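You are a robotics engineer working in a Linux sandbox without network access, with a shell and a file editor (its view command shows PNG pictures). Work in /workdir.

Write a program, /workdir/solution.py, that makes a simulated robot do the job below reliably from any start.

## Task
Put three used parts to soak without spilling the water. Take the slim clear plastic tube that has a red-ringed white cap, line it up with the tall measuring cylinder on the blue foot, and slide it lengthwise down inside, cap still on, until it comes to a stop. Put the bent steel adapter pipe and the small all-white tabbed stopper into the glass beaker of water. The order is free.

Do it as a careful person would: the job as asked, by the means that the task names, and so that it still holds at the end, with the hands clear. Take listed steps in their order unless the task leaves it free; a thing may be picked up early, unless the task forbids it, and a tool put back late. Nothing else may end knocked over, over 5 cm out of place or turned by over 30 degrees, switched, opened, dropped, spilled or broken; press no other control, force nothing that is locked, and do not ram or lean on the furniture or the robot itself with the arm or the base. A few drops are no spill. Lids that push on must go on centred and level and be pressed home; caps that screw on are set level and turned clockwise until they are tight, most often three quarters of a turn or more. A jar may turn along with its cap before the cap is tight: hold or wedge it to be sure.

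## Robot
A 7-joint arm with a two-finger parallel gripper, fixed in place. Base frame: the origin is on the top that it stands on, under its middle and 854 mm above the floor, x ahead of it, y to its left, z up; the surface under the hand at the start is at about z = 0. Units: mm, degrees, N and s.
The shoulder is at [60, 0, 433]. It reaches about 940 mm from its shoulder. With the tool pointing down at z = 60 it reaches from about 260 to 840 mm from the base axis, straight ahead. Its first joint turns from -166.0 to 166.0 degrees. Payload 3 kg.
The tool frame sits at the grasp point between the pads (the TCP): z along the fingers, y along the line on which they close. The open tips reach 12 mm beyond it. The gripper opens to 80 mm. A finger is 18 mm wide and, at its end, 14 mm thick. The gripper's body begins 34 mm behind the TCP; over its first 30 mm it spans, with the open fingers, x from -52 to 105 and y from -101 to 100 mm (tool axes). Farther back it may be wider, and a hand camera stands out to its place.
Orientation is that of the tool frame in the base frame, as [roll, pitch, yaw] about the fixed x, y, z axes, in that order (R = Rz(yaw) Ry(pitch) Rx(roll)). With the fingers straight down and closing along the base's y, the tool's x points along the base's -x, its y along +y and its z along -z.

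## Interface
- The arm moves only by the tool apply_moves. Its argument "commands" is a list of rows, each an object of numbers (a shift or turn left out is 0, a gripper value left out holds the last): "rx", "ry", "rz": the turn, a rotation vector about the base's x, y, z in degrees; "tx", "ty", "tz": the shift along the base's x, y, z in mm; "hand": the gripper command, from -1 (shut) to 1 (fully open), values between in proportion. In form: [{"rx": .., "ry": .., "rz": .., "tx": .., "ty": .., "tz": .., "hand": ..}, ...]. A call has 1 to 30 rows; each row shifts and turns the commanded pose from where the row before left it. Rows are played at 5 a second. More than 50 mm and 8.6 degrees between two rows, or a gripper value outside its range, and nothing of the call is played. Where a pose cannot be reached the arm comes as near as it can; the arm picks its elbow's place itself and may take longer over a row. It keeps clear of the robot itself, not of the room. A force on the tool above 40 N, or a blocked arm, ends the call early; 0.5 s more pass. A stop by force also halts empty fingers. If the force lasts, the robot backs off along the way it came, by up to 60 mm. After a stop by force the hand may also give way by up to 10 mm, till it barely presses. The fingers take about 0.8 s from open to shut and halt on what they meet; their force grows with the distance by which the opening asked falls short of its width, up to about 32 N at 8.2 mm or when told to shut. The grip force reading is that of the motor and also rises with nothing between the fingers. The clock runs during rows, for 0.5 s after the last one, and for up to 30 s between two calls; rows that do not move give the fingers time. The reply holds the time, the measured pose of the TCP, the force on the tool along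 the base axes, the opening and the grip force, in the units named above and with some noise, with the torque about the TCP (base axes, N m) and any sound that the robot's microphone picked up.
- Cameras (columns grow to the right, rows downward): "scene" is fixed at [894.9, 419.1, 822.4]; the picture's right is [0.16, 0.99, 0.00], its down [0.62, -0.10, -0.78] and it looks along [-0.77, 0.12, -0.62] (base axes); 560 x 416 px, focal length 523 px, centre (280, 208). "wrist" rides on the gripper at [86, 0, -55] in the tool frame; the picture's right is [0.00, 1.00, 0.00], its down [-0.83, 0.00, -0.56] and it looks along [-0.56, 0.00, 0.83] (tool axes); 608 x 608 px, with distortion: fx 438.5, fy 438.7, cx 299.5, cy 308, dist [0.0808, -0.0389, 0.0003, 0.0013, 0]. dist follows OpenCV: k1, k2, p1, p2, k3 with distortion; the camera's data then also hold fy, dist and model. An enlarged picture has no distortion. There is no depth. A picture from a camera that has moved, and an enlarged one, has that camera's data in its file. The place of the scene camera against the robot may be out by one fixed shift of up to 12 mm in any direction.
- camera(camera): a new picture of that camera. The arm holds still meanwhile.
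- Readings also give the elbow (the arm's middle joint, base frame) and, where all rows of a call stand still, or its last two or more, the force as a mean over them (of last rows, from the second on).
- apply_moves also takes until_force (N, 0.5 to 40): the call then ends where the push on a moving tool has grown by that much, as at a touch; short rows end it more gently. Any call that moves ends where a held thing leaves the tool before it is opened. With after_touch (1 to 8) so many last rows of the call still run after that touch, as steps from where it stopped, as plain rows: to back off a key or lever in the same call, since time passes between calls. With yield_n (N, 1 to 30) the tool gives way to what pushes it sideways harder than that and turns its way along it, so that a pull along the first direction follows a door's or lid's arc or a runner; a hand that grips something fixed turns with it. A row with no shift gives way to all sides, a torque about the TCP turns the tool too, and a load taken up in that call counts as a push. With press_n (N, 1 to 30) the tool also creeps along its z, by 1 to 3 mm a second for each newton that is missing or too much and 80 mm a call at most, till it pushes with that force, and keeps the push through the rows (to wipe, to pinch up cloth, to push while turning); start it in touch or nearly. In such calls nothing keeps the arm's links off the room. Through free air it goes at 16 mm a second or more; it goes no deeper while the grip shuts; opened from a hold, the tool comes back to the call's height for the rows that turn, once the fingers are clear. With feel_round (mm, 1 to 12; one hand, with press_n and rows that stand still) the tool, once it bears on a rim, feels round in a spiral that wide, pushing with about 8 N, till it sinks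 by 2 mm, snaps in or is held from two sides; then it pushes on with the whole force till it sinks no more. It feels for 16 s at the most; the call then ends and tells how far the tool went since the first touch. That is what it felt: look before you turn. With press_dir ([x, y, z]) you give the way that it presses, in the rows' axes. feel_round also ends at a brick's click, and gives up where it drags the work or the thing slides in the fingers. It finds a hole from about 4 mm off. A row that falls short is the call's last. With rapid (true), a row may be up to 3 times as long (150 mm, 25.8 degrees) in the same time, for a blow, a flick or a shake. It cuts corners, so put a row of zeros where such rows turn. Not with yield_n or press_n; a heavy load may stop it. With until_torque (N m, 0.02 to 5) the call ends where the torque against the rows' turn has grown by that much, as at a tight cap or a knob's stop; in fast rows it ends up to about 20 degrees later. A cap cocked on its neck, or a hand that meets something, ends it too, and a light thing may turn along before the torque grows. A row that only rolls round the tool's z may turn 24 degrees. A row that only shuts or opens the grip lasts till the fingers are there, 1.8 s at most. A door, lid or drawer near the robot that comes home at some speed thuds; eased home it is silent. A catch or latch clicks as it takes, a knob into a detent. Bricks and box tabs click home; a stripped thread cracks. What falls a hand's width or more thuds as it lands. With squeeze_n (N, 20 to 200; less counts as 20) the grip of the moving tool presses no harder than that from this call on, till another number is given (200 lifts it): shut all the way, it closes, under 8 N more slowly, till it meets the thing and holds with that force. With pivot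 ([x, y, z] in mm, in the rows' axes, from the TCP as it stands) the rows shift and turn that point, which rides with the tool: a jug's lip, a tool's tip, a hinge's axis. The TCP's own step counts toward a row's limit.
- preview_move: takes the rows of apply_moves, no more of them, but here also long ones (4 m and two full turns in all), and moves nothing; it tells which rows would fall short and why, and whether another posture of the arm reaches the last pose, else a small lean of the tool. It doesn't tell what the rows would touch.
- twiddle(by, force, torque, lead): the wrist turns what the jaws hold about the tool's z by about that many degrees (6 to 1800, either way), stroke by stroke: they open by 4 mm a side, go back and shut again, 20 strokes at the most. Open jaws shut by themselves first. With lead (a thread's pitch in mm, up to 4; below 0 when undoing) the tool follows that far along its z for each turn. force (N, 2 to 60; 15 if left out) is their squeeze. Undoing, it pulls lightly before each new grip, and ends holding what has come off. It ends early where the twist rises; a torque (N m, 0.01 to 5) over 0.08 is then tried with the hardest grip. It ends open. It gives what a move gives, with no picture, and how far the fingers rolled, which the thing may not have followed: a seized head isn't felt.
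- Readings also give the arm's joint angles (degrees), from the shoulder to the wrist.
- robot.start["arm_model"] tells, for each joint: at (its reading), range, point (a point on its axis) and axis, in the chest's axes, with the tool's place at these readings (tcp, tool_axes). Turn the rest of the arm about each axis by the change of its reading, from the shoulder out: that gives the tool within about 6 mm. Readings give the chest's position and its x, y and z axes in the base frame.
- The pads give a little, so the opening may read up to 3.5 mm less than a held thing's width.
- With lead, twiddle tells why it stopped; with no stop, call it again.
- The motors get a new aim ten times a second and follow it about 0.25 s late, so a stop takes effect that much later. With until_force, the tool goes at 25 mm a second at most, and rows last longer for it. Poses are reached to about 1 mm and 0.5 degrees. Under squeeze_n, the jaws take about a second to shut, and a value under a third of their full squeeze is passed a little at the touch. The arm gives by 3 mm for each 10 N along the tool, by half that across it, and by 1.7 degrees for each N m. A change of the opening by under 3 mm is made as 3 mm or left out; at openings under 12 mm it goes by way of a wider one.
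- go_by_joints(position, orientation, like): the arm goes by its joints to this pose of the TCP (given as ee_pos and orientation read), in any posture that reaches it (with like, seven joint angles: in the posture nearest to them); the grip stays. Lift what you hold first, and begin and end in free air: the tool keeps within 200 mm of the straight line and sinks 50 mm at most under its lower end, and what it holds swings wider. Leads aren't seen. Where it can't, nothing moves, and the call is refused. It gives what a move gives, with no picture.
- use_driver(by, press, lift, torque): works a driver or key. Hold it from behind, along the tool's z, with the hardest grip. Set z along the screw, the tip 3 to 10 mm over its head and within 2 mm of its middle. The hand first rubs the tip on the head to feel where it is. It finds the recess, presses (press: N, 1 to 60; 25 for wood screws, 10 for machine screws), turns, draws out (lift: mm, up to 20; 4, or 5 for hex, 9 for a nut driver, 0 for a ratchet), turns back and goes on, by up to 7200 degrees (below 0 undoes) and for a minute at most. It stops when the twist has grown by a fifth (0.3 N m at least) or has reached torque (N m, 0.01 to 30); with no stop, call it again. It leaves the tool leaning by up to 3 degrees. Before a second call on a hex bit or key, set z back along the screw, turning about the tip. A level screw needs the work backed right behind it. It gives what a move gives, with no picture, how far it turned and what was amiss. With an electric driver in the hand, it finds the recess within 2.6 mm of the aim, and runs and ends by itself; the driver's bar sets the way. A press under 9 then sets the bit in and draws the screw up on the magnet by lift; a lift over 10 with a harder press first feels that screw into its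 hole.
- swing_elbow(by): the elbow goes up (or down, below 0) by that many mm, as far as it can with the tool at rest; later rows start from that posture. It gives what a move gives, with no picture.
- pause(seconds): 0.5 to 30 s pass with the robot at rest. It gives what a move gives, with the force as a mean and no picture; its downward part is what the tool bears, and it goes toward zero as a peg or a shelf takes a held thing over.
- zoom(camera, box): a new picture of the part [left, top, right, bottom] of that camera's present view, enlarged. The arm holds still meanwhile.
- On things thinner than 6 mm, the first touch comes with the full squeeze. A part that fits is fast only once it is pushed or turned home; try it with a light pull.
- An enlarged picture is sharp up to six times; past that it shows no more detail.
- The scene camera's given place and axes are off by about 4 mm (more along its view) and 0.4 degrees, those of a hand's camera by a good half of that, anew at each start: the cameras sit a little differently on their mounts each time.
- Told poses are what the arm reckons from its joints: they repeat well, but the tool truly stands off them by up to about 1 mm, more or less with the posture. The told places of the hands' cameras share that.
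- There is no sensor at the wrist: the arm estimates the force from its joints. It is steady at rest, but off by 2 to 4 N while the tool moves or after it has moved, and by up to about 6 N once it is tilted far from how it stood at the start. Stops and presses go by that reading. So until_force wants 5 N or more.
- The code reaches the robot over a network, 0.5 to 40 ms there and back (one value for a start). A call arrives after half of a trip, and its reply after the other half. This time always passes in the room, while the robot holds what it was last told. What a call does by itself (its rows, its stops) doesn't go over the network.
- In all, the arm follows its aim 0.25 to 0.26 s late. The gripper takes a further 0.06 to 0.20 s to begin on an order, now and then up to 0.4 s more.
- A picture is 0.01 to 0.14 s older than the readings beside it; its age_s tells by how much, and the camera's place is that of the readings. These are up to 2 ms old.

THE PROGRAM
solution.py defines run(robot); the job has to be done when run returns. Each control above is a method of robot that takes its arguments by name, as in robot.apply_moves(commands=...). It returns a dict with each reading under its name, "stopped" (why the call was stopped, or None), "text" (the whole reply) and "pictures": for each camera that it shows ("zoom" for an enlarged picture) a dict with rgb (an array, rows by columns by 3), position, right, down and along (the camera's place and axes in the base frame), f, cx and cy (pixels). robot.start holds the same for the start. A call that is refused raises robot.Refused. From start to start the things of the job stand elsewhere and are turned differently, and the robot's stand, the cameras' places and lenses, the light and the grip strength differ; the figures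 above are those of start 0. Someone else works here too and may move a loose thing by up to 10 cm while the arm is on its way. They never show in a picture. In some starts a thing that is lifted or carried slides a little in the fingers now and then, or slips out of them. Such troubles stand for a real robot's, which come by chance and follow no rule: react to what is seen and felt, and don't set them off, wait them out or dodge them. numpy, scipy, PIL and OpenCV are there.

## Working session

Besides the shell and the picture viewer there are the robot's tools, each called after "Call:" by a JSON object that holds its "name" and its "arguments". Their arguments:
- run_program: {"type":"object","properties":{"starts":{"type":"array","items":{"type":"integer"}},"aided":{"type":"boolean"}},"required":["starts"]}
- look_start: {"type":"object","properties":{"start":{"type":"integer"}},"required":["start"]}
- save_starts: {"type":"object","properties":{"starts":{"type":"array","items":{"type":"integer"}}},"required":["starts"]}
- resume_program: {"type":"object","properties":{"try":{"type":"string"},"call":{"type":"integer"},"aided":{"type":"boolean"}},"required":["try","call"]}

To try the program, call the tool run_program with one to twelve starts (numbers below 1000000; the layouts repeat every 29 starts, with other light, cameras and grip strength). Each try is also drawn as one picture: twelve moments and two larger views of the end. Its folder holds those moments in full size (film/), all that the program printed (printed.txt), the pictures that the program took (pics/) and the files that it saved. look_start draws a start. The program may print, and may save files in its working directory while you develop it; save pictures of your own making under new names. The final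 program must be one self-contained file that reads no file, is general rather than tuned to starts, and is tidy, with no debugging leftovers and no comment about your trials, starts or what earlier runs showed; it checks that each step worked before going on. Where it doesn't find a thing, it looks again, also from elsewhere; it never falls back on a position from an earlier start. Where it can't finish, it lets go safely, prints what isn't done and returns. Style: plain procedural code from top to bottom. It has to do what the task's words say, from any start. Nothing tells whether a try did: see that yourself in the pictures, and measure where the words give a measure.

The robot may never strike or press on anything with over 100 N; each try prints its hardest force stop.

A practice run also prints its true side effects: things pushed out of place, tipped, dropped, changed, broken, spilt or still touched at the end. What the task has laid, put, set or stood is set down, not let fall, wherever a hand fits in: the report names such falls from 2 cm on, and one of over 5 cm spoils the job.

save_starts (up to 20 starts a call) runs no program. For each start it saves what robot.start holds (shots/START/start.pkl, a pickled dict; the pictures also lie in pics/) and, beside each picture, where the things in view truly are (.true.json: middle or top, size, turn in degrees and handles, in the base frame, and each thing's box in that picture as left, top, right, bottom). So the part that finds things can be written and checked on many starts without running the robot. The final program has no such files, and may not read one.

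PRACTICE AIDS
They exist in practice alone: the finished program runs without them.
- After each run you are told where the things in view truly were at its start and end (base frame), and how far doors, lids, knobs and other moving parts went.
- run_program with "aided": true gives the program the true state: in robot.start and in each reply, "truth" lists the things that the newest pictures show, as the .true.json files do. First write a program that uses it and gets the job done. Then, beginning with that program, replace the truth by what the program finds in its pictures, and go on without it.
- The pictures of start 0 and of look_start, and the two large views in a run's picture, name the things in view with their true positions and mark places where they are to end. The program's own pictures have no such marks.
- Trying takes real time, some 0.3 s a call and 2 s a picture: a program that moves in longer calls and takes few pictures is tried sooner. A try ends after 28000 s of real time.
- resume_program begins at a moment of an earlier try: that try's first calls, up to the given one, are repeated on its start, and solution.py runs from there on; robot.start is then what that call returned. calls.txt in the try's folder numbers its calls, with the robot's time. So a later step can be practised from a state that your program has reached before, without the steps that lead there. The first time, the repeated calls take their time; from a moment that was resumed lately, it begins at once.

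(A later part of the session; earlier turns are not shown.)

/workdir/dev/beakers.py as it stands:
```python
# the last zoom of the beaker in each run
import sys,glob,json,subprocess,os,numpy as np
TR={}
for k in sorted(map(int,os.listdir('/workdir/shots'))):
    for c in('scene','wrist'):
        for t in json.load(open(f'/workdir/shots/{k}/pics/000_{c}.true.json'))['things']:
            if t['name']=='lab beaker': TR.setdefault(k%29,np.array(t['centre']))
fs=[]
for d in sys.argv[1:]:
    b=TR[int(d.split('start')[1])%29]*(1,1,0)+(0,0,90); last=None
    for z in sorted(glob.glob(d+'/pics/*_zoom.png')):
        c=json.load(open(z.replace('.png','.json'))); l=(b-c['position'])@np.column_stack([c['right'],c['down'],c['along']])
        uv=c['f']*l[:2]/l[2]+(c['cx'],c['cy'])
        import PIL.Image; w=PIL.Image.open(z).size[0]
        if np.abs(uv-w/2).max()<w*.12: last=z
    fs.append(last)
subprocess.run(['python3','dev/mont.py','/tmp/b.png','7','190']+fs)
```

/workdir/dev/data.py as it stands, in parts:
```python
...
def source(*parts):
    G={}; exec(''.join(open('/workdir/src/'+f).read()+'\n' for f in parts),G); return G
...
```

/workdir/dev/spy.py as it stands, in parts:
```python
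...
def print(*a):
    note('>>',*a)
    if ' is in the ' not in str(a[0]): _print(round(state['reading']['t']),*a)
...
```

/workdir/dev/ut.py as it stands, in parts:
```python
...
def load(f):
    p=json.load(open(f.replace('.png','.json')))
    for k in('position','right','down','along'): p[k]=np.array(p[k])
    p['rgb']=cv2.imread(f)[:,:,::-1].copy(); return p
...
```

```bash
cd /workdir && cat src/c_cam.py src/d_match.py src/d_find.py
```

```text
# ---------------------------------------------------------------- pictures

def camera_axes(picture):
    return np.column_stack([picture["right"], picture["down"], picture["along"]])


def learn_camera(start):
    p, R = tool_pose()
    picture = start["pictures"]["wrist"]
    state["camera"] = R.T @ (picture["position"] - p), R.T @ camera_axes(picture)


def camera_pose(picture, mount=None):
    """Where the wrist camera truly was, given how it sits on its mount (a shift and a turn)."""
    mount = state["mount"] if mount is None else mount
    axes = camera_axes(picture)
    return (picture["position"] + axes @ mount[:3],
            axes @ Rotation.from_rotvec(mount[3:], degrees=True).as_matrix())


def take_picture():
    """A picture from the wrist at rest, freed of its distortion."""
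    call("pause", seconds=0.5)
    check_load()
    reply = call("camera", camera="wrist")
    picture = dict(reply["pictures"]["wrist"], tool=tool_pose(), width=state["reading"]["width"])
    if "dist" in picture:
        f, cx, cy = picture["f"], picture["cx"], picture["cy"]
        lens = np.array([[f, 0, cx], [0, picture.get("fy", f), cy], [0, 0, 1]])
        ideal = np.array([[f, 0, cx], [0, f, cy], [0, 0, 1]])
        size = picture["rgb"].shape[1::-1]
        maps = cv2.initUndistortRectifyMap(lens, np.array(picture["dist"], float), None, ideal, size, cv2.CV_32FC1)
        picture["rgb"] = cv2.remap(picture["rgb"], *maps, cv2.INTER_CUBIC, borderMode=cv2.BORDER_REPLICATE)
    return picture


def project(picture, points):
    """The pixels at which points of the base frame show."""
    position, axes = camera_pose(picture)
    local = (points - position) @ axes
    return picture["f"] * local[..., :2] / np.maximum(local[..., 2:], 1) + (picture["cx"], picture["cy"])


def rays_of(picture, pixels, mount=None):
    """The camera's place and its lines of sight through these pixels."""
    position, axes = camera_pose(picture, mount)
    local = np.column_stack([(pixels - (picture["cx"], picture["cy"])) / picture["f"], np.ones(len(pixels))])
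    return position, local @ axes.T / np.linalg.norm(local, axis=1, keepdims=True)


def open_view(picture):
    """A mask of the pixels that show the room, not the fingers or the border."""
    mask = np.zeros(picture["rgb"].shape[:2], np.uint8)
    mask[14:-14, 14:-14] = 255
    half = picture["width"] / 2
    p, R = picture["tool"]
    for side in (-1, 1):
        corners = np.array(list(product((-13, 13), (side * (half - 4), side * (half + 28)), (-45, 15))))
        cv2.fillConvexPoly(mask, cv2.convexHull(project(picture, p + corners @ R.T).astype(np.int32)), 0)
    return mask


def enlarge(picture, point, reach):
    """A new, enlarged picture of all within reach of a point."""
    size = np.array(picture["rgb"].shape[1::-1])
    half = min(reach * picture["f"] / np.linalg.norm(point - picture["position"]), size.min() / 2)
    centre = np.clip(project(picture, point), half, size - half)
    reply = call("zoom", camera="wrist", box=[*(centre - half).tolist(), *(centre + half).tolist()])
    return dict(reply["pictures"]["zoom"], tool=picture["tool"], width=picture["width"])


def viewpoint(point, height, lean, side, spin, aside=0):
    """The tool's pose for a look at a point: the line of sight leans towards the heading side,
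    the picture's lower edge lies towards the heading spin, and the point is aside of its middle."""
    sight = unit(np.tan(np.radians(lean)) * heading(side) - UP)
    axes = frame(sight, heading(spin + 90))
    axes = turn(axes[:, 1], aside) @ axes
    R = axes @ state["camera"][1].T
    return point + sight * (height - point[2]) / sight[2] - R @ state["camera"][0], R


def go_and_look(point, heights):
    """A picture of a point from above, or None. A part in hand stays low, over the bench and out of the way."""
    held, outward, asides = state["held"], bearing(point), [0]
    if held:
        asides = [aside for aside in (-19, 19) if aside * middle_of(held["name"], held)[1] > -60]
    options = []
    for height, lean, spin, aside in product(heights, (0, 12, 24, 36), range(-135, 136, 45), asides):
        pose = viewpoint(point, height, lean, outward, outward + spin, aside)
        options.append({"cost": lean / 2 + height / 8 + (off_bench(pose[0]) / 4 if held else 0), "poses": [pose]})
    ways = ((LOW,) if held else ()) + (TRAVEL - 60, TRAVEL + 20, TRAVEL + 100)
    plan = first_in_reach(rank(options, state["reading"]["width"], None, ways))
    if not plan:
        return None
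    travel(plan)
    raise_elbow()
    return take_picture()


def sweep(bearings, height, reach):
    """Go round the robot with the hand turned this way and that, and yield a picture at each stop."""
    here = bearing(tool_pose()[0])
    for i, side in enumerate(sorted(bearings, reverse=bool(here > np.mean(bearings)))):
        point = SHOULDER + reach * heading(side)
        options = [{"cost": abs(spin - 60 * (-1) ** i) / 2 + abs(lean - 12),
                    "poses": [viewpoint(point, height, lean, side, side + spin)]}
                   for spin, lean in product(range(-90, 91, 30), (12, 22))]
        plan = first_in_reach(rank(options, state["reading"]["width"], None))
        if plan:
            travel(plan)
            raise_elbow()
            yield take_picture()


# ---------------------------------------------------------------- patterns in pictures

def grid(reach, cell):
    steps = np.arange(-int(reach / cell), int(reach / cell) + 1) * cell
    return np.meshgrid(steps, steps)


def flatten(picture, origin, axes, reach, cell):
    """The picture laid out on the plane through origin with these x and y axes, and where it has any."""
    u, v = grid(reach, cell)
    pixels = project(picture, origin + u[..., None] * axes[:, 0] + v[..., None] * axes[:, 1]).astype(np.float32)
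    blur = 0.4 * cell * picture["f"] / np.linalg.norm(origin - picture["position"])
    rgb = cv2.GaussianBlur(picture["rgb"].astype(np.float32), (0, 0), max(blur, 0.3))
    seen = cv2.remap(open_view(picture), pixels, None, cv2.INTER_NEAREST) > 0
    return cv2.remap(rgb, pixels, None, cv2.INTER_LINEAR, borderMode=cv2.BORDER_REPLICATE), seen


def ramp(values, low, high):
    return np.clip((values - low) / (high - low), 0, 1)


def cues(rgb, cell):
    """Layers from 0 to 1 that hardly depend on the light. "faint" and "bold" are complex: an edge
    of that strength with its direction, as a doubled angle."""
    log = np.log(cv2.GaussianBlur(rgb, (0, 0), 0.7) + 10)
    slope = (cv2.Sobel(log, -1, 1, 0) + 1j * cv2.Sobel(log, -1, 0, 1)) / 8
    slant, steep = (slope ** 2).mean(2), (np.abs(slope) ** 2).mean(2)
    pale = log.min(2)
    ground = cv2.erode(pale, np.ones((2 * int(11 / cell) + 1,) * 2, np.uint8))
    for _ in range(int(40 / cell)):                 # it grows back into all but small pale spots
        ground = np.minimum(cv2.dilate(ground, None), pale)
    thin = np.ones((2 * int(2 / cell) + 3,) * 2, np.uint8)
    red, green, blue = log.transpose(2, 0, 1)
    return {"faint": slant / (steep + 0.018 ** 2), "bold": slant / (steep + 0.07 ** 2),
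            "busy": steep / (steep + 0.07 ** 2), "white": ramp(pale - ground, 0.03, 0.16),
            "line": ramp(cv2.morphologyEx(green, cv2.MORPH_BLACKHAT, thin), 0.05, 0.6),
            "red": ramp(red - 2 * green + blue, 0.2, 0.7), "blue": ramp(blue - red, 0.25, 0.55)}


def pattern(name, u, v, cell):
    """What a thing looks like from above. Each test is (cue, region, direction across its edges,
    the mean that fails it, the mean that is usual)."""
    radius, outward, side = np.hypot(u, v), np.arctan2(v, u), np.abs(v)
    if name in RIMS:
        off = radius - RIMS[name]
        return [("line", np.abs(off) < max(0.8, 0.6 * cell), 0, 0.05, 0.7),
                ("faint", np.abs(off) < 1 + cell, outward, 0, 0.8), ("line", np.abs(off - 5.5) < 1.5, 0, 1, 0)]
    if name == "foot":
        return [("blue", np.abs(radius - 22) < 6, 0, 0, 0.8), ("blue", np.abs(radius - 44) < 6, 0, 0.6, 0)]
    if name == "stopper":
        return [("white", radius < 9.5, 0, 0.1, 0.85), ("white", np.abs(radius - 18) < 3.5, 0, 0.35, 0),
                ("faint", np.abs(radius - 9.5) < 1 + cell, outward, -0.6, 0.7),
                ("busy", np.abs(radius - 27) < 7, 0, 0.5, 0), ("red", radius < 24, 0, 0.03, 0)]
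    if name == "tube":
        barrel = (u > 18) & (u < 100)
        return [("red", (np.abs(u) < 5) & (side < 8.5), 0, 0.1, 0.9),
                ("red", (np.abs(np.abs(u) - 15) < 7) & (side < 9), 0, 0.3, 0),
                ("white", (np.abs(u - 11) < 5) & (side < 7), 0, -0.5, 0.8),
                ("faint", barrel & (np.abs(side - BARREL) < 0.4 + 0.6 * cell), np.pi / 2, -0.05, 0.6),
                ("busy", (u < 60) & (u > -25) & (np.abs(side - 26) < 6), 0, 0.7, 0)]
    corner = ARC * np.tan(np.pi / 8)                # the adapter: two straight legs joined by an arc
    swept = np.clip(np.arctan2(corner - u, ARC - v), 0, np.pi / 4)
    du, dv = u - corner, v - ARC
    aside = np.abs(du * np.sin(swept) + dv * np.cos(swept) + ARC)
    along = corner + np.abs(du * np.cos(swept) - dv * np.sin(swept))
    across, flanged = np.pi / 2 - swept, swept > np.pi / 8
    pipe = (along < LEG - 3) & (aside < PIPE + 0.5)
    brim = (np.abs(along - LEG + 2) < 2.5) & (aside > PIPE + 1.5) & (aside < 11)
    return [("bold", pipe & flanged, across, 0.05, 0.65), ("bold", pipe & ~flanged, across, 0.05, 0.65),
            ("busy", brim & flanged, 0, -1, 0.7), ("busy", brim & ~flanged, 0, 2.5, 0),
            ("busy", (np.abs(along - LEG - 5 - 3 * cell) < 5) & (aside < 7), 0, 1, 0),
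            ("busy", (along < LEG - 6) & (np.abs(aside - 13 - 4 * cell) < 6), 0, 0.6, 0)]


def fuse(pictures, origin, axes, reach, cell):
    """The cues on a plane, as a mean over the pictures that show each place."""
    total, count = {}, 0
    for picture in pictures:
        rgb, seen = flatten(picture, origin, axes, reach, cell)
        count = count + seen
        for cue, layer in cues(rgb, cell).items():
            total[cue] = total.get(cue, 0) + layer * seen
    return {cue: layer / np.maximum(count, 1) for cue, layer in total.items()}


def match(name, layers, cell, turns):
    """For each cell: how well the thing fits with its reference point there, and at which of the turns."""
    u, v = grid(SPANS[name], cell)
    rows, columns = layers["busy"].shape
    edge = len(u) // 2
    size = [fft.next_fast_len(n + edge) for n in (rows, columns)]
    spectra = {cue: fft.fft2(layers[cue].astype(np.complex64), size) for cue, *_ in pattern(name, u, v, cell)}
    scores = np.ones((len(turns), rows, columns), np.float32)
    for score, (angle, mirror) in zip(scores, turns):
        c, s, _ = heading(angle)
        for cue, region, across, bad, usual in pattern(name, c * u + s * v, mirror * (c * v - s * u), cell):
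            kernel = region / max(region.sum(), 1)
            if np.iscomplexobj(layers[cue]):
                kernel = kernel * np.exp(-2j * (np.radians(angle) + mirror * across))
            mean = fft.ifft2(spectra[cue] * fft.fft2(kernel[::-1, ::-1].astype(np.complex64), size))
            score *= np.maximum((mean.real[edge:edge + rows, edge:edge + columns] - bad) / (usual - bad), 0)
    return scores.max(0), scores.argmax(0)


def candidates(name, pictures, centre, reach, cell, turns=None, count=1):
    """The places within reach of a centre where a thing fits best, as things with a "score"."""
    turns = turns or TURNS.get(name, [(0, 1)])
    origin, wide = at_height(centre, LEVELS[name]), reach + SPANS[name]
    scores, which = match(name, fuse(pictures, origin, np.eye(3), wide, cell), cell, turns)
    u, v = grid(wide, cell)
    scores[(np.hypot(u, v) > reach) | ((origin[0] + u < 165) & (origin[1] + v < 230))] = -1      # or under the robot
    found = []
    for _ in range(count):
        best = np.unravel_index(scores.argmax(), scores.shape)
        angle, mirror = turns[which[best]]
        found.append({"at": origin + (u[best], v[best], 0), "axes": frame(mirror * UP, heading(angle)),
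                      "score": float(scores[best])})
        scores[np.hypot(u - u[best], v - v[best]) < 45] = -1
    return found


def refine(name, picture, rough):
    """The best fit in a close picture near a rough one."""
    if name not in TURNS:
        return candidates(name, [picture], rough["at"], 14, 0.3)[0]
    better = candidates(name, [picture], rough["at"], 16, 1.0)[0]
    angle = np.degrees(np.arctan2(better["axes"][1, 0], better["axes"][0, 0]))
    turns = [(angle + change, better["axes"][2, 2]) for change in np.arange(-5, 5.1, 1)]
    return candidates(name, [picture], better["at"], 5, 0.5, turns)[0]


# ---------------------------------------------------------------- the lie of the land

def tall_points(first, second):
    """Points that stand well above the bench, from two pictures that were taken side by side."""
    eye, other_eye = camera_pose(first)[0], camera_pose(second)[0]
    axes, base, cell = frame(UP, other_eye - eye), np.linalg.norm(other_eye - eye), 1.5
    left, seen = flatten(first, at_height(eye, 0), axes, 750, cell)
    right, also_seen = flatten(second, at_height(eye, 0), axes, 750, cell)
    left, right = (cv2.cvtColor(rgb, cv2.COLOR_RGB2GRAY) for rgb in (left, right))
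    matcher = cv2.StereoSGBM_create(-16, 96, 7, 400, 1600, 1, 0, 15, 100, 1)
    shift = matcher.compute(left.astype(np.uint8), right.astype(np.uint8)) / 16
    rows, columns = np.indices(shift.shape)
    partners = rows, np.clip(columns - np.round(shift).astype(int), 0, len(shift) - 1)
    edge, other_edge = (cv2.Sobel(np.log(cv2.GaussianBlur(gray, (0, 0), 1) + 10), -1, 1, 0) for gray in (left, right))
    alike = (np.abs(edge) > 0.3) & (np.abs(edge - other_edge[partners]) < 0.5 * np.abs(edge))
    good = alike & (shift > 0) & (cv2.erode((seen & also_seen[partners]).astype(np.uint8), np.ones((11, 11))) > 0)
    u, v = grid(750, cell)
    ground = at_height(eye, 0) + np.column_stack([u[good], v[good]]) @ axes[:, :2].T
    points = eye + (ground - eye) * (base / (base + cell * shift[good]))[:, None]
    return points[points[:, 2] > 150]


def posts_under(points):
    """Columns of balls that stand for whatever is tall, apart from the vessels."""
    for vessel in RIMS:
        points = points[np.linalg.norm((points - state["things"][vessel]["at"])[:, :2], axis=1) > 60]
    cells = np.round(points[:, :2] / 25)
    groups = [points[(cells == cell).all(1)] for cell in np.unique(cells, axis=0)]
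    tops = np.array([(*group[:, :2].mean(0), np.percentile(group[:, 2], 80)) for group in groups if len(group) > 15])
    posts = []
    for top in tops:
        heights = tops[np.linalg.norm((tops - top)[:, :2], axis=1) < 80, 2]
        if len(heights) > 2:                        # a patch on its own is a mismatch
            posts += [(top[0], top[1], z, 18) for z in np.arange(heights.max() - 8, 40, -35)]
    return np.array(posts).reshape(-1, 4)


def chart(pairs):
    """Note from pairs of pictures where the things are, what stands tall and where there is bare bench."""
    pictures = [picture for pair in pairs for picture in pair]
    marks = calibrate(pictures)
    state["things"] = {name: sightings(name, pictures, *WORKSPACE)[0] for name in NAMES}
    state["posts"] = posts_under(np.vstack([tall_points(*pair) for pair in pairs]))

    marks = marks[np.abs(marks[:, 2]) < 30]
    marks = marks[cKDTree(marks).query_ball_point(marks, 40, return_length=True) > 5]
    places = [thing["at"] for name, thing in state["things"].items() if thing["score"] > ROUGH[name]]
    under_robot = [SHOULDER + 100 * heading(side) for side in (0, 120, 240)]
    state["outline"] = ConvexHull(np.vstack([marks, *places, *under_robot])[:, :2]).equations

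    centre, reach = WORKSPACE
    busy = fuse(pictures, centre, np.eye(3), reach, 2.0)["busy"] > 0.2
    litter = centre[:2] + np.dstack(grid(reach, 2.0))[busy]
    known = np.vstack([balls_of(name, thing) for name, thing in state["things"].items()])
    state["litter"] = cKDTree(litter[cKDTree(known[:, :2]).query(litter)[0] > 20])


def survey():
    """Look over the bench, with a small step aside at each stop so that heights can be told."""
    pairs = []
    for picture in sweep(*SWEEPS[0]):
        p, R = tool_pose()
        slide_to((p + 50 * unit(np.multiply(picture["right"], (1, 1, 0))), R), 25)
        if np.linalg.norm(tool_pose()[0] - p) > 40:
            pairs.append((picture, take_picture()))
    if not pairs:
        raise Setback("there is no way to look over the bench")
    chart(pairs)
    for name in RIMS:
        if state["things"][name]["score"] < ROUGH[name]:
            locate(name)


def off_bench(point):
    """How far a point lies outside the part of the bench that is known to be there."""
    return max(0.0, (state["outline"] @ (point[0], point[1], 1)).max())


def litter_round(name, thing):
    """The largest share of the ground round any bit of a thing that was not bare in the survey."""
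    return state["litter"].query_ball_point(balls_of(name, thing)[:, :2], 35, return_length=True).max() / 960


# ---------------------------------------------------------------- finding things

def sightings(name, pictures, centre, reach, count=1):
    """The likeliest places of a thing, best first. The cylinder is told by its rim or by its foot."""
    found = candidates(name, pictures, centre, reach, 2.0, count=count)
    if name == "cylinder":
        found += [dict(foot, at=at_height(foot["at"], LEVELS[name]))
                  for foot in candidates("foot", pictures, centre, reach, 2.0, count=count)]
    return sorted(found, key=lambda thing: -thing["score"])


def new_places(name, pictures, centre, reach):
    """Where a thing that has gone astray may be. What was there all along counts for little."""
    found = sightings(name, pictures, centre, reach, 12)
    others = np.vstack([balls_of(other, thing) for other, thing in state["things"].items() if other != name])
    for thing in found:
        free = (np.linalg.norm(others[:, :2] - thing["at"][:2], axis=1) - others[:, 3]).min() > 3
        thing["score"] *= free / (1 + (litter_round(name, thing) / 0.15) ** 2)
    return sorted((thing for thing in found if thing["score"] > ROUGH[name] / 3), key=lambda thing: -thing["score"])[:3]


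def close_look(name, guess):
    """Go to a guess and measure the thing if it is there. Give the picture, and if so its enlargement."""
    picture = go_and_look(middle_of(name, guess), (280, 450) if state["held"] and name == "beaker" else (450,))
    if picture:
        rough = candidates(name, [picture], guess["at"], 30, 2.0)[0]
        zoomed = enlarge(picture, middle_of(name, rough), 1.15 * SPANS[name])
        found = refine(name, zoomed, rough)
        if found["score"] > SURE[name]:
            state["things"][name] = found
            return picture, zoomed
    return picture, None


def places_to_try(name, picture):
    """Yield places for a missing thing: first near where it was, then from all over the bench."""
    last = state["things"][name]["at"]
    if picture:
        yield from new_places(name, [picture], last, 240)
    picture = go_and_look(last, (560,))
    if picture:
        yield from new_places(name, [picture], last, 240)
    for stops in SWEEPS:
        print(f"searching the bench for the {name}")
        pictures = list(sweep(*stops))
        if pictures:
            yield from new_places(name, pictures, *WORKSPACE)


def locate(name):
    """Measure a thing from close by, wherever it is now. Give the picture and its enlargement."""
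    picture, zoomed = close_look(name, state["things"][name])
    if zoomed:
        return picture, zoomed
    for guess in places_to_try(name, picture):
        picture, zoomed = close_look(name, guess)
        if zoomed:
            print(f"found the {name} at another place")
            return picture, zoomed
    raise Lost(f"the {name} is nowhere to be seen")


def check_vessels(picture):
    """Measure anew any vessel that a picture shows away from its place."""
    for name in RIMS:
        seen = sightings(name, [picture], state["things"][name]["at"], 130)[0]
        if seen["score"] > ROUGH[name] and apart(name, seen, state["things"][name]) > 18:
            close_look(name, seen)


def confirm(name, picture):
    """With the hand just over a thing: is it still where it was measured? The hand may shade or hide it,
    so it also counts as there if a new look has borne out a place that was doubted before."""
    thing, least = state["things"][name], SURE[name] / 3
    if name == "beaker":                            # only a share of its rim is in view
        _, shown = flatten(picture, thing["at"], np.eye(3), 36, 1.0)
        least = 0.3 * shown[np.abs(np.hypot(*grid(36, 1.0)) - RIMS[name]) < 1].mean() ** 2 - 0.02
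    seen = refine(name, picture, thing)
    if seen["score"] > least and np.linalg.norm(seen["at"] - thing["at"]) < {"beaker": 15, "tube": 13}.get(name, 7):
        return True
    doubted = state["doubted"].pop(name, None)
    if doubted and doubted is not thing and apart(name, doubted, thing) < 5:
        return True
    state["doubted"][name] = thing
    return False


def share_inside(name, zoomed):
    """The share of its vessel's mouth that has the look of a part: red, white or the warm hue of steel."""
    height, reach = (8, 14) if name == "tube" else (-35, 26)
    rgb, _ = flatten(zoomed, state["things"][VESSELS[name]]["at"] + height * UP, np.eye(3), reach, 0.25)
    mouth = np.hypot(*grid(reach, 0.25)) < reach
    if name == "tube":
        return cues(rgb, 0.25)["red"][mouth].mean()
    log = np.log(cv2.GaussianBlur(rgb, (0, 0), 2) + 10)[mouth]
    red, _, blue = (log - np.median(log, axis=0)).T
    return np.mean(blue > 0.2 if name == "stopper" else (red - blue > 0.12) & (blue < 0.1))


def arrived(name):
    """Look into a part's vessel: is the part there?"""
    return share_inside(name, locate(VESSELS[name])[1]) > SHOWS[name]
```

```bash
cd /workdir && cat dev/data.py dev/replay.py dev/mont.py dev/spy.py; ls dev; ls runs/067_start333337; cat runs/067_start333337/printed.txt; ls runs/067_start333337/pics | grep png | tr '\n' ' '
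```

```text
import sys,glob,json,pickle,time,os,numpy as np,cv2
from scipy.spatial.transform import Rotation
np.set_printoptions(precision=2,suppress=True,linewidth=200)
def source(*parts):
    G={}; exec(''.join(open('/workdir/src/'+f).read()+'\n' for f in parts),G); return G
def load_pic(f):
    p=json.load(open(f.replace('.png','.json')))
    for k in('position','right','down','along'): p[k]=np.array(p[k],float)
    p['rgb']=cv2.imread(f)[:,:,::-1].copy(); p['file']=f
    if 'dist' in p:
        K=np.array([[p['f'],0,p['cx']],[0,p.get('fy',p['f']),p['cy']],[0,0,1]]); K2=K.copy(); K2[1,1]=p['f']
        p['rgb']=cv2.remap(p['rgb'],*cv2.initUndistortRectifyMap(K,np.array(p['dist'],float),None,K2,p['rgb'].shape[1::-1],cv2.CV_32FC1),cv2.INTER_CUBIC,borderMode=cv2.BORDER_REPLICATE)
    return p
def load_run(d):
    log=pickle.load(open(d+'/log.pkl','rb'))
    fs=sorted(f for f in glob.glob(d+'/pics/*.png') if not os.path.basename(f).startswith('000') and 'scene' not in f)
    assert len(fs)==len(log),(d,len(fs),len(log))
    out=[]
    for f,l in zip(fs,log):
        p=load_pic(f); p.update(tag=l['tag'],kind=l['kind'],truth=l['truth'],reading=l['reading'],held=l['held'],width=l['reading']['width']); p['tool']=(np.array(l['reading']['ee_pos']),Rotation.from_euler('xyz',l['reading']['orientation'],degrees=True).as_matrix()); out.append(p)
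    return out
def runs(pat='0[01]*'):
    return [d for d in sorted(glob.glob('/workdir/runs/'+pat)) if os.path.exists(d+'/log.pkl') and int(os.path.basename(d)[:3])>=9]
def true_thing(G,truth,n):
    t=truth.get(n)
    if not t: return None
    c=np.array(t['centre']); A=G['turn'](G['UP'],t['yaw']-180); UP=G['UP']
    if n in G['RIMS'] or n=='stopper': return {'at':G['at_height'](c,G['LEVELS'][n]),'axes':np.eye(3)}
    if n=='tube': return {'at':c+A@[0,65,0],'axes':G['frame'](UP,A@[0,-1.,0])}
    return {'at':G['at_height'](c+A@[17.4,-3.5,0],3),'axes':G['frame'](UP,A@[0,1.,0])}
def err(G,name,th,tr):
    a=lambda t:np.degrees(np.arctan2(t['axes'][1,0],t['axes'][0,0]))
    d=(th['at']-tr['at'])[:2]
    return f"{th['score']:.2f}[{d[0]:.1f},{d[1]:.1f}"+(f",{(a(th)-a(tr)+180)%360-180:.0f}d{'' if th['axes'][2,2]*tr['axes'][2,2]>0 else 'M'}" if name in('tube','adapter') else '')+']'
def pmap(f,items):
    import multiprocessing as mp
    cv2.setNumThreads(1)
    with mp.Pool(2) as p:
        for r in p.imap(f,items):
            if r: print(r,flush=True)
import sys,re; sys.path.insert(0,'/workdir/dev')
from data import *
def setup(d,start):
    G=source('a_head.py','b_arm.py','c_cam.py','d_cal.py','d_match.py','d_find.py','d_held.py','e_job.py'); st=G['state']
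    s=pickle.load(open(f'/workdir/shots/{start}/start.pkl','rb')); st['reading']=s; G['learn_arm'](s); G['learn_camera'](s)
    fs=sorted(glob.glob(d+'/pics/*wrist.png'))[1:11]; P=[]
    for f in fs:
        p=load_pic(f); R=G['camera_axes'](p)@st['camera'][1].T; p['tool']=(p['position']-R@st['camera'][0],R); p['width']=80; P.append(p)
    G['chart'](list(zip(P[::2],P[1::2])))
    G['first_in_reach']=lambda plans: next(iter(plans),None)
    return G,P
def goto(G,plan):
    tr,al=G['follow']([plan['route']]); q=tr[0,-1]; p,R=plan['route'][-1]
    G['state']['reading']=dict(G['state']['reading'],**{'joint angles':list(q),'ee_pos':list(p),'orientation':Rotation.from_matrix(R).as_euler('xyz',degrees=True)})
import sys,cv2,numpy as np
out=sys.argv[1]; cols=int(sys.argv[2]); size=int(sys.argv[3]); fs=sys.argv[4:]
ims=[]
for f in fs:
    im=cv2.imread(f); s=size/max(im.shape[:2]); im=cv2.resize(im,None,fx=s,fy=s,interpolation=cv2.INTER_AREA if s<1 else cv2.INTER_CUBIC)
    c=np.zeros((size,size,3),np.uint8); c[:im.shape[0],:im.shape[1]]=im[:size,:size]
    cv2.putText(c,'/'.join(f.split('/')[-3::2])[:40],(3,12),0,.4,(0,255,255),1); ims.append(c)
while len(ims)%cols: ims.append(np.zeros_like(ims[0]))
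cv2.imwrite(out,np.vstack([np.hstack(ims[i:i+cols]) for i in range(0,len(ims),cols)]))


import pickle, time
TRUTH={}; KEEP=[]; REL=[None]
LONG={'plastic reservoir tube':'tube','measuring cylinder':'cylinder','white tabbed stopper':'stopper','lab beaker':'beaker','bent steel adapter':'adapter','red-ringed cap':'cap'}
_print=print
def note(*a):
    with open('notes.txt','a') as f: _print(round(state['reading']['t']),*a,file=f)
def print(*a):
    note('>>',*a)
    if ' is in the ' not in str(a[0]): _print(round(state['reading']['t']),*a)
_call=call
def call(control,**a):
    r=_call(control,**a)
    for t in r.get('truth',[]):
        n=LONG.get(t['name'])
        if not n: continue
        o=TRUTH.get(n); h=state['held'] and state['held']['name']
        if o and n!=h and n!='cap' and not(n in('stopper','adapter') and 20<o['centre'][2] and t['centre'][2]>20):
            d=np.linalg.norm(np.array(o['centre'])-t['centre'])
            if d>2.5: (print if d>15 and o['centre'][2]<30 or n in RIMS else note)('MOVED',n,o['centre'],o['yaw'],'->',t['centre'],t['yaw'],t['tilt'],control,'tool',state['reading']['ee_pos'])
        if n==h and 'ee_pos' in r:
            p,R=tool_pose(); rel=R.T@(np.array(t['centre'])-p)
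            if REL[0] is not None and REL[0][0] is state['held'] and np.linalg.norm(rel-REL[0][1])>2: note('SLID',n,REL[0][1].round(),rel.round(),'z',r['ee_pos'][2],'w',r['width'])
            REL[0]=(state['held'],rel)
        TRUTH[n]=t
    if r.get('stopped'): (note if 'as much as was asked' in r['stopped'] or r['stopped']=='touch' else print)('stop',r['ee_pos'],r['ft_force'],r['width'],r['stopped'][:60])
    if control=='preview_move' and 'short' in r['text']: note('preview',r['text'][:150])
    return r
def true_thing(n):
    t=TRUTH.get(n)
    if not t: return None
    c=np.array(t['centre']); A=turn(UP,t['yaw']-180)
    if n in RIMS or n=='stopper': return {'at':at_height(c,LEVELS[n]),'axes':np.eye(3)}
    if n=='tube': return {'at':c+A@[0,65,0],'axes':frame(UP,A@[0,-1.,0])}
    return {'at':at_height(c+A@[17.4,-3.5,0],3),'axes':frame(UP,A@[0,1.,0])}
def show(n,th):
    tr=true_thing(n); return f"{n} {th['score']:.2f} "+(str((th['at']-tr['at'])[:2].round(1)) if tr else '?')
_refine=refine
def refine(n,p,r):
    f=_refine(n,p,r); note('fit',show(n,f),'rough',round(r.get('score',0),2),'cam z',round(p['position'][2])); return f
_chart=chart
def chart(pairs):
    _chart(pairs); note('chart',[show(n,th) for n,th in state['things'].items()],len(state['posts']),state['mount'].round(2))
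_tt=track_tube
def track_tube(held,p):
    th,s=_tt(held,p); x=''
    if 'cap' in TRUTH:
        P,R=p['tool']; c=np.array(TRUTH['tube']['centre']); k=np.array(TRUTH['cap']['centre']); ax=R.T@unit(c-k); ring=R.T@(c-P)-65*ax
        x=[(h['at']+105*h['axes'][:,0]-ring-105*ax).round(1) for h in (th,state['held'])]
    note('track tube',round(s,2),'slide',round(apart('tube',th,state['held']),1),x); return th,s
_ta=track_adapter
def track_adapter(held,p):
    th,s=_ta(held,p); note('track adapter',round(s,2),'slide',round(apart('adapter',th,state['held']),1)); return th,s
_share=share_inside
def share_inside(n,z):
    s=_share(n,z); note('share',n,round(s,3),TRUTH[n]['centre']); return s
_fir=first_in_reach
def first_in_reach(plans):
    p=_fir(plans)
    if p: note('plan',len(p['poses']),'cost',round(p['cost']),'gap',round(p['gap']),'end',p['poses'][-1][0].round(),'z',p['poses'][-1][1][:,2].round(2),'h',round(p['route'][1][0][2]))
    else: note('plan none')
    return p
astray.py
back.py
base.py
beakers.py
cache_survey.py
data.py
e_ad.py
e_coarse.py
e_cyl.py
e_fine.py
e_held.py
e_misc.py
e_tall.py
e_tube.py
e_tube2.py
ex1.py
ex2.py
ex3.py
ex4.py
force.py
kin.py
mock.py
mockall.sh
mont.py
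probe_sim.py
replay.py
spy.py
stub.py
stub2.py
t1.py
t2.py
t3.py
t4.py
t5.py
t6.py
t7.py
t8.py
t9.py
t_hook.py
t_post.py
t_start.py
t_start2.py
tagged.py
ut.py
v.py
x1.py
x2.py
x3.py
x4.py
x5.py
x6.py
x7.py
calls.txt
film
film.png
pics
printed.txt
solution.py
the stopper is in the beaker
the adapter is in the beaker
moving the tube to where it can be taken properly
the tube has slid by 75 mm in the fingers
the tube slipped out of the fingers
found the tube at another place
the tube has slid by 7 mm in the fingers
the tube has slid by 145 mm in the fingers
the tube has slid by 35 mm in the fingers
the tube has slid by 22 mm in the fingers
the tube did not go home; drawing it out again
the tube has slid by 96 mm in the fingers
the tube has slid by 66 mm in the fingers
the tube has slid by 31 mm in the fingers
the tube has slid by 11 mm in the fingers
the tube did not go home; drawing it out again
the tube does not go into the cylinder
found the tube at another place
the tube has slid by 11 mm in the fingers
the tube has slid by 13 mm in the fingers
the tube did not go home; drawing it out again
the tube did not go home; drawing it out again
the tube did not go home; drawing it out again
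the tube is in the cylinder
000_scene.png 000_wrist.png 005_wrist.png 009_wrist.png 015_wrist.png 018_wrist.png 024_wrist.png 028_wrist.png 034_wrist.png 037_wrist.png 044_wrist.png 048_wrist.png 057_wrist.png 058_zoom.png 067_wrist.png 076_wrist.png 084_wrist.png 085_zoom.png 093_wrist.png 096_wrist.png 107_wrist.png 108_zoom.png 116_wrist.png 117_zoom.png 127_wrist.png 135_wrist.png 142_wrist.png 143_zoom.png 151_wrist.png 155_wrist.png 165_wrist.png 166_zoom.png 174_wrist.png 175_zoom.png 184_wrist.png 204_wrist.png 205_zoom.png 214_wrist.png 222_wrist.png 225_wrist.png 236_wrist.png 237_zoom.png 242_wrist.png 243_zoom.png 252_wrist.png 259_wrist.png 262_wrist.png 268_wrist.png 269_zoom.png 279_wrist.png 288_wrist.png 296_wrist.png 311_wrist.png 312_zoom.png 321_wrist.png 331_wrist.png 340_wrist.png 348_wrist.png 409_wrist.png 410_zoom.png 416_wrist.png 417_zoom.png 426_wrist.png 432_wrist.png 435_wrist.png 443_wrist.png 444_zoom.png 453_wrist.png 459_wrist.png 464_wrist.png 469_wrist.png 485_wrist.png 486_zoom.png 
```

```bash
cd /workdir && d=runs/067_start333337/pics; python3 dev/mont.py /tmp/m.png 3 500 $d/222_wrist.png $d/225_wrist.png $d/259_wrist.png $d/262_wrist.png $d/268_wrist.png $d/279_wrist.png; python3 dev/beakers.py runs/067_start10007 runs/067_start131071 runs/067_start250001 runs/067_start333337 runs/067_start480019 runs/067_start555001 runs/067_start700123 runs/067_start812345
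```

```text
(no output)
```

View /tmp/m.png

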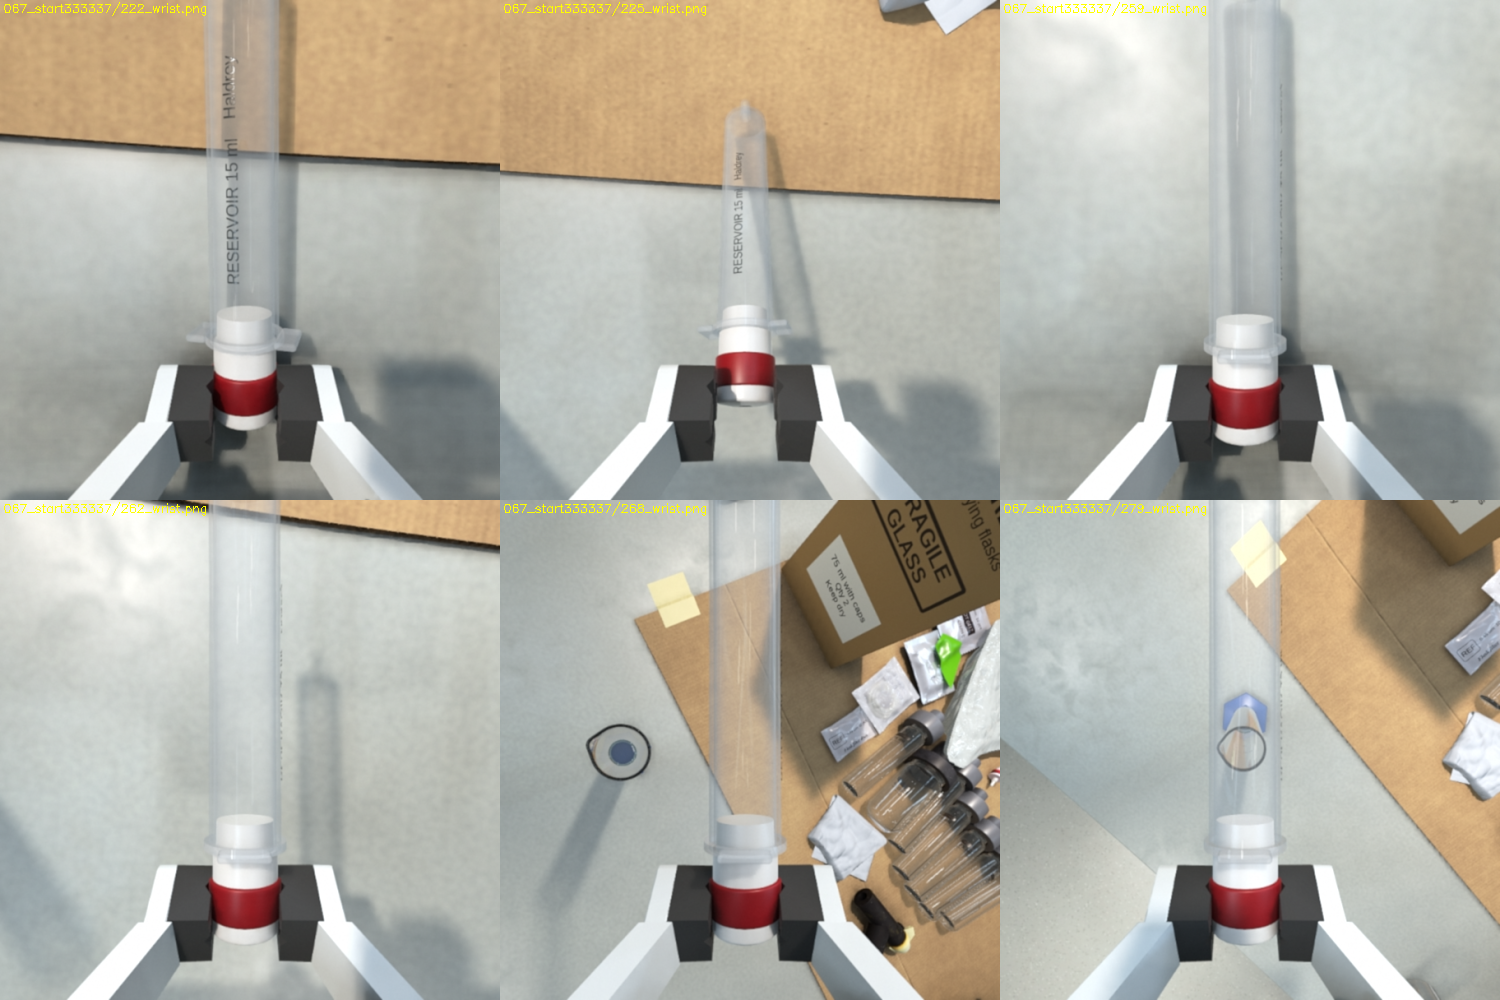

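View /tmp/b.png

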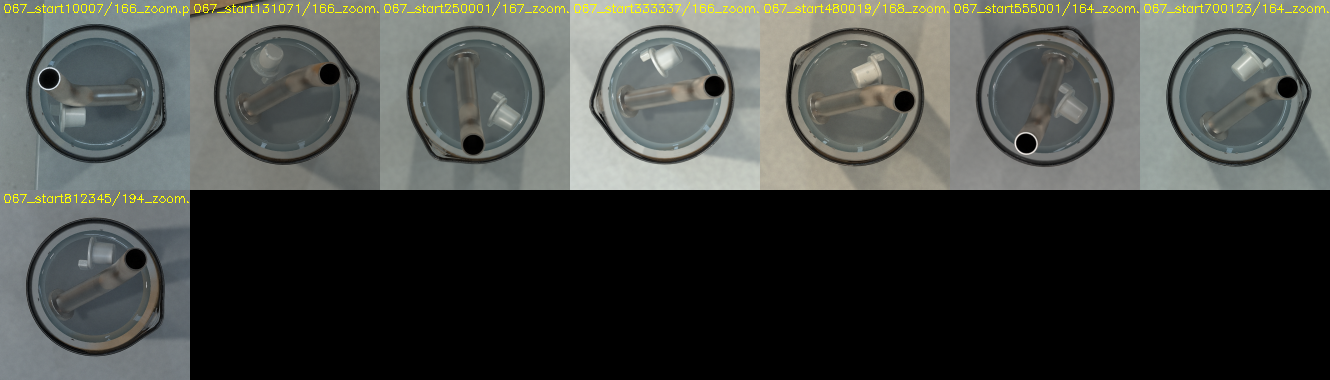

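```bash
cd /workdir && sed -n 215,230p runs/067_start333337/calls.txt | cut -c1-220; cat runs/067_start333337/pics/222_wrist.json; echo; ls runs | wc -l; ls runs | cut -c1-3 | uniq -c | tr '\n' ' '; echo; grep -l "tube has slid" runs/*/printed.txt | wc -l; grep -l "track tube" runs/*/notes.txt | cut -d/ -f2 | tr '\n' ' '; ls runs/*/log.pkl | cut -d/ -f2 | cut -c1-3 | uniq -c | tr '\n' ' '; cat dev/e_tube2.py | head -40
```

```text
215 274.5 s apply_moves
216 275.4 s apply_moves
217 277.6 s apply_moves
218 278.6 s pause
219 278.6 s camera
220 281.0 s apply_moves
221 282.9 s apply_moves
222 284.9 s apply_moves
223 286.2 s apply_moves
224 287.2 s pause
225 287.3 s camera
226 289.1 s apply_moves
227 290.1 s pause
228 290.2 s camera
229 294.7 s preview_move
230 296.1 s apply_moves
{"position": [547.4, 99.6, 102.0], "right": [-0.9999, 0.0139, -0.0041], "down": [0.0136, 0.9968, 0.0792], "along": [0.0052, 0.0791, -0.9968], "f": 438.5, "cx": 299.5, "cy": 308.0, "fy": 438.7, "dist": [0.0808, -0.0389, 0.0003, 0.0013, 0], "model": "radial", "age_s": 0.037}
202
      1 002       1 004       1 005       1 006       2 007       1 008       4 009       4 010      10 011       4 012       4 013       1 014       4 015       1 016       1 017       1 018       1 019       1 020       1 021       1 022       1 023       1 024       1 025       1 026       6 027       1 028       1 029       3 030       1 031      12 032       1 033       1 034      12 036       5 037       6 038       1 039       5 040       1 041       3 042       2 043       3 044       1 045       1 046      12 047       2 048       1 049      12 050       1 052       2 053       1 056       1 057       1 058       1 059       1 060       1 061      12 062       3 064      12 065      12 066      12 067 
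35
014_start0 015_start112 015_start13 015_start35 027_start112 027_start12 027_start13 027_start15 027_start17 027_start28 030_start15 030_start17 030_start22 032_start116 032_start117 032_start118 032_start119 032_start120 032_start121 032_start122 032_start123 032_start124 032_start125 032_start126 032_start127 036_start116 036_start122 036_start124 036_start130 036_start132 036_start134 036_start135 036_start136 036_start137 036_start139 036_start140 036_start142 037_start143 037_start145 037_start147 037_start152 037_start156 038_start116 038_start121 038_start130 038_start135 038_start152 038_start156 039_start121 040_start116 040_start130 040_start135 040_start152 040_start156 042_start116 042_start135 042_start156 043_start130 043_start152 044_start116 044_start152 044_start156 045_start133 048_start208 048_start213 053_start223       4 009       4 010      10 011 import sys; sys.path.insert(0,'/workdir/dev')
from e_tube import *
from itertools import product
turn=G['turn']; project=G['project']
CELL=.4
def strip(picture,at,axes,margins=(0,0),U=(26,90)):
    u,v=np.meshgrid(np.arange(U[0]-margins[0],U[1]+margins[0]+.01,CELL),np.arange(-6-margins[1],6+margins[1]+.01,CELL))
    pts=at+np.dstack([u,v,np.sqrt(np.maximum(81-v**2,49))])@axes.T
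    g=cv2.remap(picture['grey'],project(picture,pts).astype(np.float32),None,cv2.INTER_LINEAR,borderMode=cv2.BORDER_REPLICATE)
    g=cv2.GaussianBlur(g,(0,0),S1)
    ink=np.minimum(cv2.morphologyEx(g,cv2.MORPH_BLACKHAT,np.ones((11,11),np.uint8)),.3)
    return ink-cv2.GaussianBlur(ink,(0,0),S2)
def grey(p): return dict(p,grey=np.log(cv2.GaussianBlur(p['rgb'][:,:,1].astype(np.float32),(0,0),.7)+10))
def track(h,looks,picture):
    picture=grey(picture); margins=np.array([16.,2.4]); p,R0=picture['tool']
    def trial(tilt,drop):
        R=turn((0,1,0),tilt); at=R@(h['at']+drop*h['axes'][:,2]); axes=R@h['axes']
        _,best,_,place=cv2.minMaxLoc(cv2.matchTemplate(strip(picture,p+R0@at,R0@axes,margins),looks,cv2.TM_CCORR_NORMED))
        return best-np.hypot(tilt/2,drop)/500,tilt,drop,{'at':at+axes[:,:2]@(CELL*np.array(place)-margins),'axes':axes}
    best=trial(0,0)
    for ch in (product(range(-96,31,3),range(-16,17,2)),product(range(-3,4),repeat=2),product(np.linspace(-.8,.8,5),repeat=2)):
        best=max([trial(best[1]+a,best[2]+b) for a,b in ch],key=lambda t:t[0])
    return best[3],best[0]
S1,S2=map(float,sys.argv[1:3])
def job(d):
    d='/workdir/runs/'+d; st['mount'],gf,C=cases(d); g=pic(gf); h=held_of(g); p,R=g['tool']
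    z=pic([f for f in sorted(glob.glob(d+'/pics/*zoom.png')) if f<gf][-1]); z['width']=80
    ov=G['open_view']; G['open_view']=lambda pic: np.pad(np.full(np.array(pic['rgb'].shape[:2])-28,255,np.uint8),14)
    th=G['refine']('tube',z,{'at':p+R@h['at'],'axes':R@h['axes']}); G['open_view']=ov
    T={'far':strip(grey(z),th['at'],th['axes']),'near':strip(grey(g),p+R@h['at'],R@h['axes'])}
    out=d[-12:]
    for f,e,s in C[:2]:
        old,_=G['track_tube'](h,pic(f)); truth=old['at']+105*old['axes'][:,0]-e
        perp=lambda t:(t['at']+105*t['axes'][:,0]-truth)@t['axes'][:,1:]
        out+=f'\n   old {s} {perp(old).round(1)}'
        for k,looks in T.items():
            t,sc=track(h,looks,pic(f)); out+=f" | {k} {sc:.2f} {perp(t).round(1)} ring {t['at'][::2].round(1)} th {np.degrees(np.arctan2(t['axes'][2,0],t['axes'][0,0])):.0f}"
    return out
pmap(job,sys.argv[3:])
```

```bash
cd /workdir && ls shots | wc -l; cat > /tmp/t.py <<'E'
import sys; sys.path.insert(0,'/workdir/dev')
from data import *
G=source('a_head.py','b_arm.py','c_cam.py'); st=G['state']
for n in [0,1,2,3,29,30,5000,5001,5029,5030]:
    try: s=pickle.load(open(f'/workdir/shots/{n}/start.pkl','rb'))
    except Exception as e: continue
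    st['reading']=s; G['learn_camera'](s); print(n,st['camera'][0],st['camera'][1][:,2],s['pictures']['wrist']['f'],s['ee_pos'])
E
python3 /tmp/t.py; cat dev/e_tube.py | head -40; cat src/d_cal.py
```

```text
84
0 [ 84.7  -0.3 -54.2] [-0.56 -0.    0.83] 438.5 [333.9, 296.1, 556.3]
1 [ 85.5    0.85 -54.2 ] [-0.56  0.    0.83] 438.5 [248.7, 392.0, 556.8]
2 [ 85.49   0.71 -53.95] [-0.56  0.    0.83] 438.5 [321.5, 373.7, 520.4]
3 [ 85.39  -0.25 -53.95] [-0.56 -0.    0.83] 438.5 [357.4, 210.3, 545.3]
29 [ 86.4   -0.35 -54.1 ] [-0.56 -0.    0.83] 438.5 [262.9, 332.9, 495.3]
30 [ 86.09  -0.55 -54.25] [-0.56  0.    0.83] 438.5 [123.7, 373.3, 508.4]
5000 [ 85.5   -0.91 -54.4 ] [-0.56  0.    0.83] 438.5 [80.9, 431.3, 467.0]
5001 [ 85.3  -0.8 -54.1] [-0.56 -0.    0.83] 438.5 [463.7, -40.5, 478.0]
5029 [ 84.89   0.51 -53.95] [-0.56  0.    0.83] 438.5 [411.9, 255.6, 469.6]
5030 [ 85.79  -0.4  -54.15] [-0.56 -0.    0.83] 438.5 [404.7, 80.2, 485.5]
import sys,re; sys.path.insert(0,'/workdir/dev')
from data import *
G=source('a_head.py','b_arm.py','c_cam.py','d_cal.py','d_match.py','d_find.py','d_held.py','e_job.py'); st=G['state']; UP=G['UP']
def cases(d):
    L=open(d+'/notes.txt').read().split('\n')
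    mount=np.array(re.findall(r'\[([^\[\]]*)\]$',[l for l in L if 'chart' in l][0].strip())[0].split(),float)
    cams=[(float(l.split()[1]),l.split()[-1]) for l in open(d+'/calls.txt') if l.split()[-1] in('camera','zoom')]
    fs=[f for f in sorted(glob.glob(d+'/pics/*.png')) if '/000_' not in f]; assert len(fs)==len(cams)
    s0=load_pic(d+'/pics/000_wrist.png')
    i=next(i for i,l in enumerate(L) if 'track tube' in l); t=float(L[i].split()[0])
    W=[(tt,f) for (tt,k),f in zip(cams,fs) if k=='camera']
    j=int(np.argmin([abs(tt-t) for tt,_ in W])); out=[]
    for l in L[i:]:
        if ' plan 2 ' in l and float(re.search(r'end \[(.*?)\]',l).group(1).split()[2])<30: break
        if 'track tube' in l:
            k=int(np.argmin([abs(tt-float(l.split()[0])) for tt,_ in W]))
            out.append((W[k][1],np.array(re.findall(r'array\(\[(.*?)\]',l)[0].split(','),float),float(l.split()[3])))
    return mount,W[j-1][1],out
def pic(f):
    p=load_pic(f); A=G['camera_axes'](p); c=np.array([[0,-.83,-.56],[1,0,0],[0,-.56,.83]]); c=Rotation.from_matrix(c).as_matrix()
    R=A@c.T; p['tool']=(p['position']-R@[86,0,-55],R); p['width']=16.5; return p
def held_of(g):
    p,R=g['tool']; way=G['unit'](R[:,0]*(1,1,0)); lean=np.arcsin(R[:,2]@way)
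    at=G['at_height'](p+(12*np.sin(lean)+9*np.cos(lean)-9.5)*way,9)
    h={'at':R.T@(at-p),'axes':R.T@G['frame'](UP,way)}; h['looks']=G['barrel_detail'](G['fine_detail'](g),h); return h
if __name__=='__main__':
  ims=[]
  for d in sys.argv[1:]:
    d='/workdir/runs/'+d; st['mount'],gf,C=cases(d); h=held_of(pic(gf)); print(d[-12:]); ims+=[gf,C[0][0] if 'start156' not in d else C[1][0]]
    for f,e,s in C[:3]:
        t0=time.time(); th,sc=G['track_tube'](h,pic(f)); print('  was',s,e,'now',round(sc,2),'ring',th['at'].round(1),'theta',np.degrees(np.arctan2(th['axes'][2,0],th['axes'][0,0])).round(1),'p105',(th['at']+105*th['axes'][:,0]).round(1),round(time.time()-t0,1))
  os.system('python /workdir/dev/mont.py /tmp/m.png 4 320 '+' '.join(ims[-8:]))
# ---------------------------------------------------------------- marks that show in two pictures

def marks_in(picture):
    """The pixels and the descriptions of a picture's marks."""
    sift = cv2.SIFT_create(contrastThreshold=0.012, enable_precise_upscale=True)
    keys, codes = sift.detectAndCompute(cv2.cvtColor(picture["rgb"], cv2.COLOR_RGB2GRAY), open_view(picture))
    return np.array([key.pt for key in keys]).reshape(-1, 2), codes if keys else np.zeros((0, 128), np.float32)


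def pair_up(marks, others):
    """The places, in each of two lists, of the marks that are in both."""
    found = cv2.BFMatcher().knnMatch(marks[1], others[1], 2) if min(len(marks[0]), len(others[0])) > 2 else []
    matches = [best for best, second in found if best.distance < 0.75 * second.distance]
    return marks[0][[m.queryIdx for m in matches]], others[0][[m.trainIdx for m in matches]]


def robust_fit(misses_of, guess, usual, spreads):
    """The values, of about their usual size, that leave the least misses; stray misses count for little."""
    for spread in spreads:
        def misfit(values):
            misses = misses_of(values) / spread
            return np.concatenate([np.sign(misses) * np.sqrt(np.log1p(misses ** 2)), values / usual])
        guess = least_squares(misfit, guess, x_scale=usual).x
    return guess


def crossings(pairs, mount):
    """Where the two lines of sight of each mark meet, and by how many pixels they miss each other."""
    points, misses = [], []
    for first, pixels, second, others in pairs:
        (p, u), (q, v) = rays_of(first, pixels, mount), rays_of(second, others, mount)
        normal = np.cross(u, v)
        square = (normal ** 2).sum(1) + 1e-12
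        far = (np.cross(q - p, v) * normal).sum(1) / square
        points.append(p + far[:, None] * u)
        misses.append(normal @ (q - p) / np.sqrt(square) * first["f"] / np.maximum(far, 100))
    return np.vstack(points), np.concatenate(misses)


def calibrate(pictures):
    """Find how the camera sits on its mount, and give the places of the marks that told it."""
    pairs = []
    for (first, marks), (second, other_marks) in combinations(zip(pictures, map(marks_in, pictures)), 2):
        pixels, others = pair_up(marks, other_marks)
        points, misses = crossings([(first, pixels, second, others)], np.zeros(6))
        good = (np.abs(misses) < 10) & (points[:, 2] > -1000) & (points[:, 2] < 400)
        if good.sum() > 5:
            pairs.append((first, pixels[good], second, others[good]))
    if not pairs:
        return np.zeros((0, 3))
    state["mount"] = robust_fit(lambda mount: crossings(pairs, mount)[1], np.zeros(6),
                                np.array([1.5, 1.5, 2.0, 0.2, 0.2, 0.2]), (3.0, 1.0, 0.4))
    points, misses = crossings(pairs, state["mount"])
    return points[np.abs(misses) < 0.7]
```

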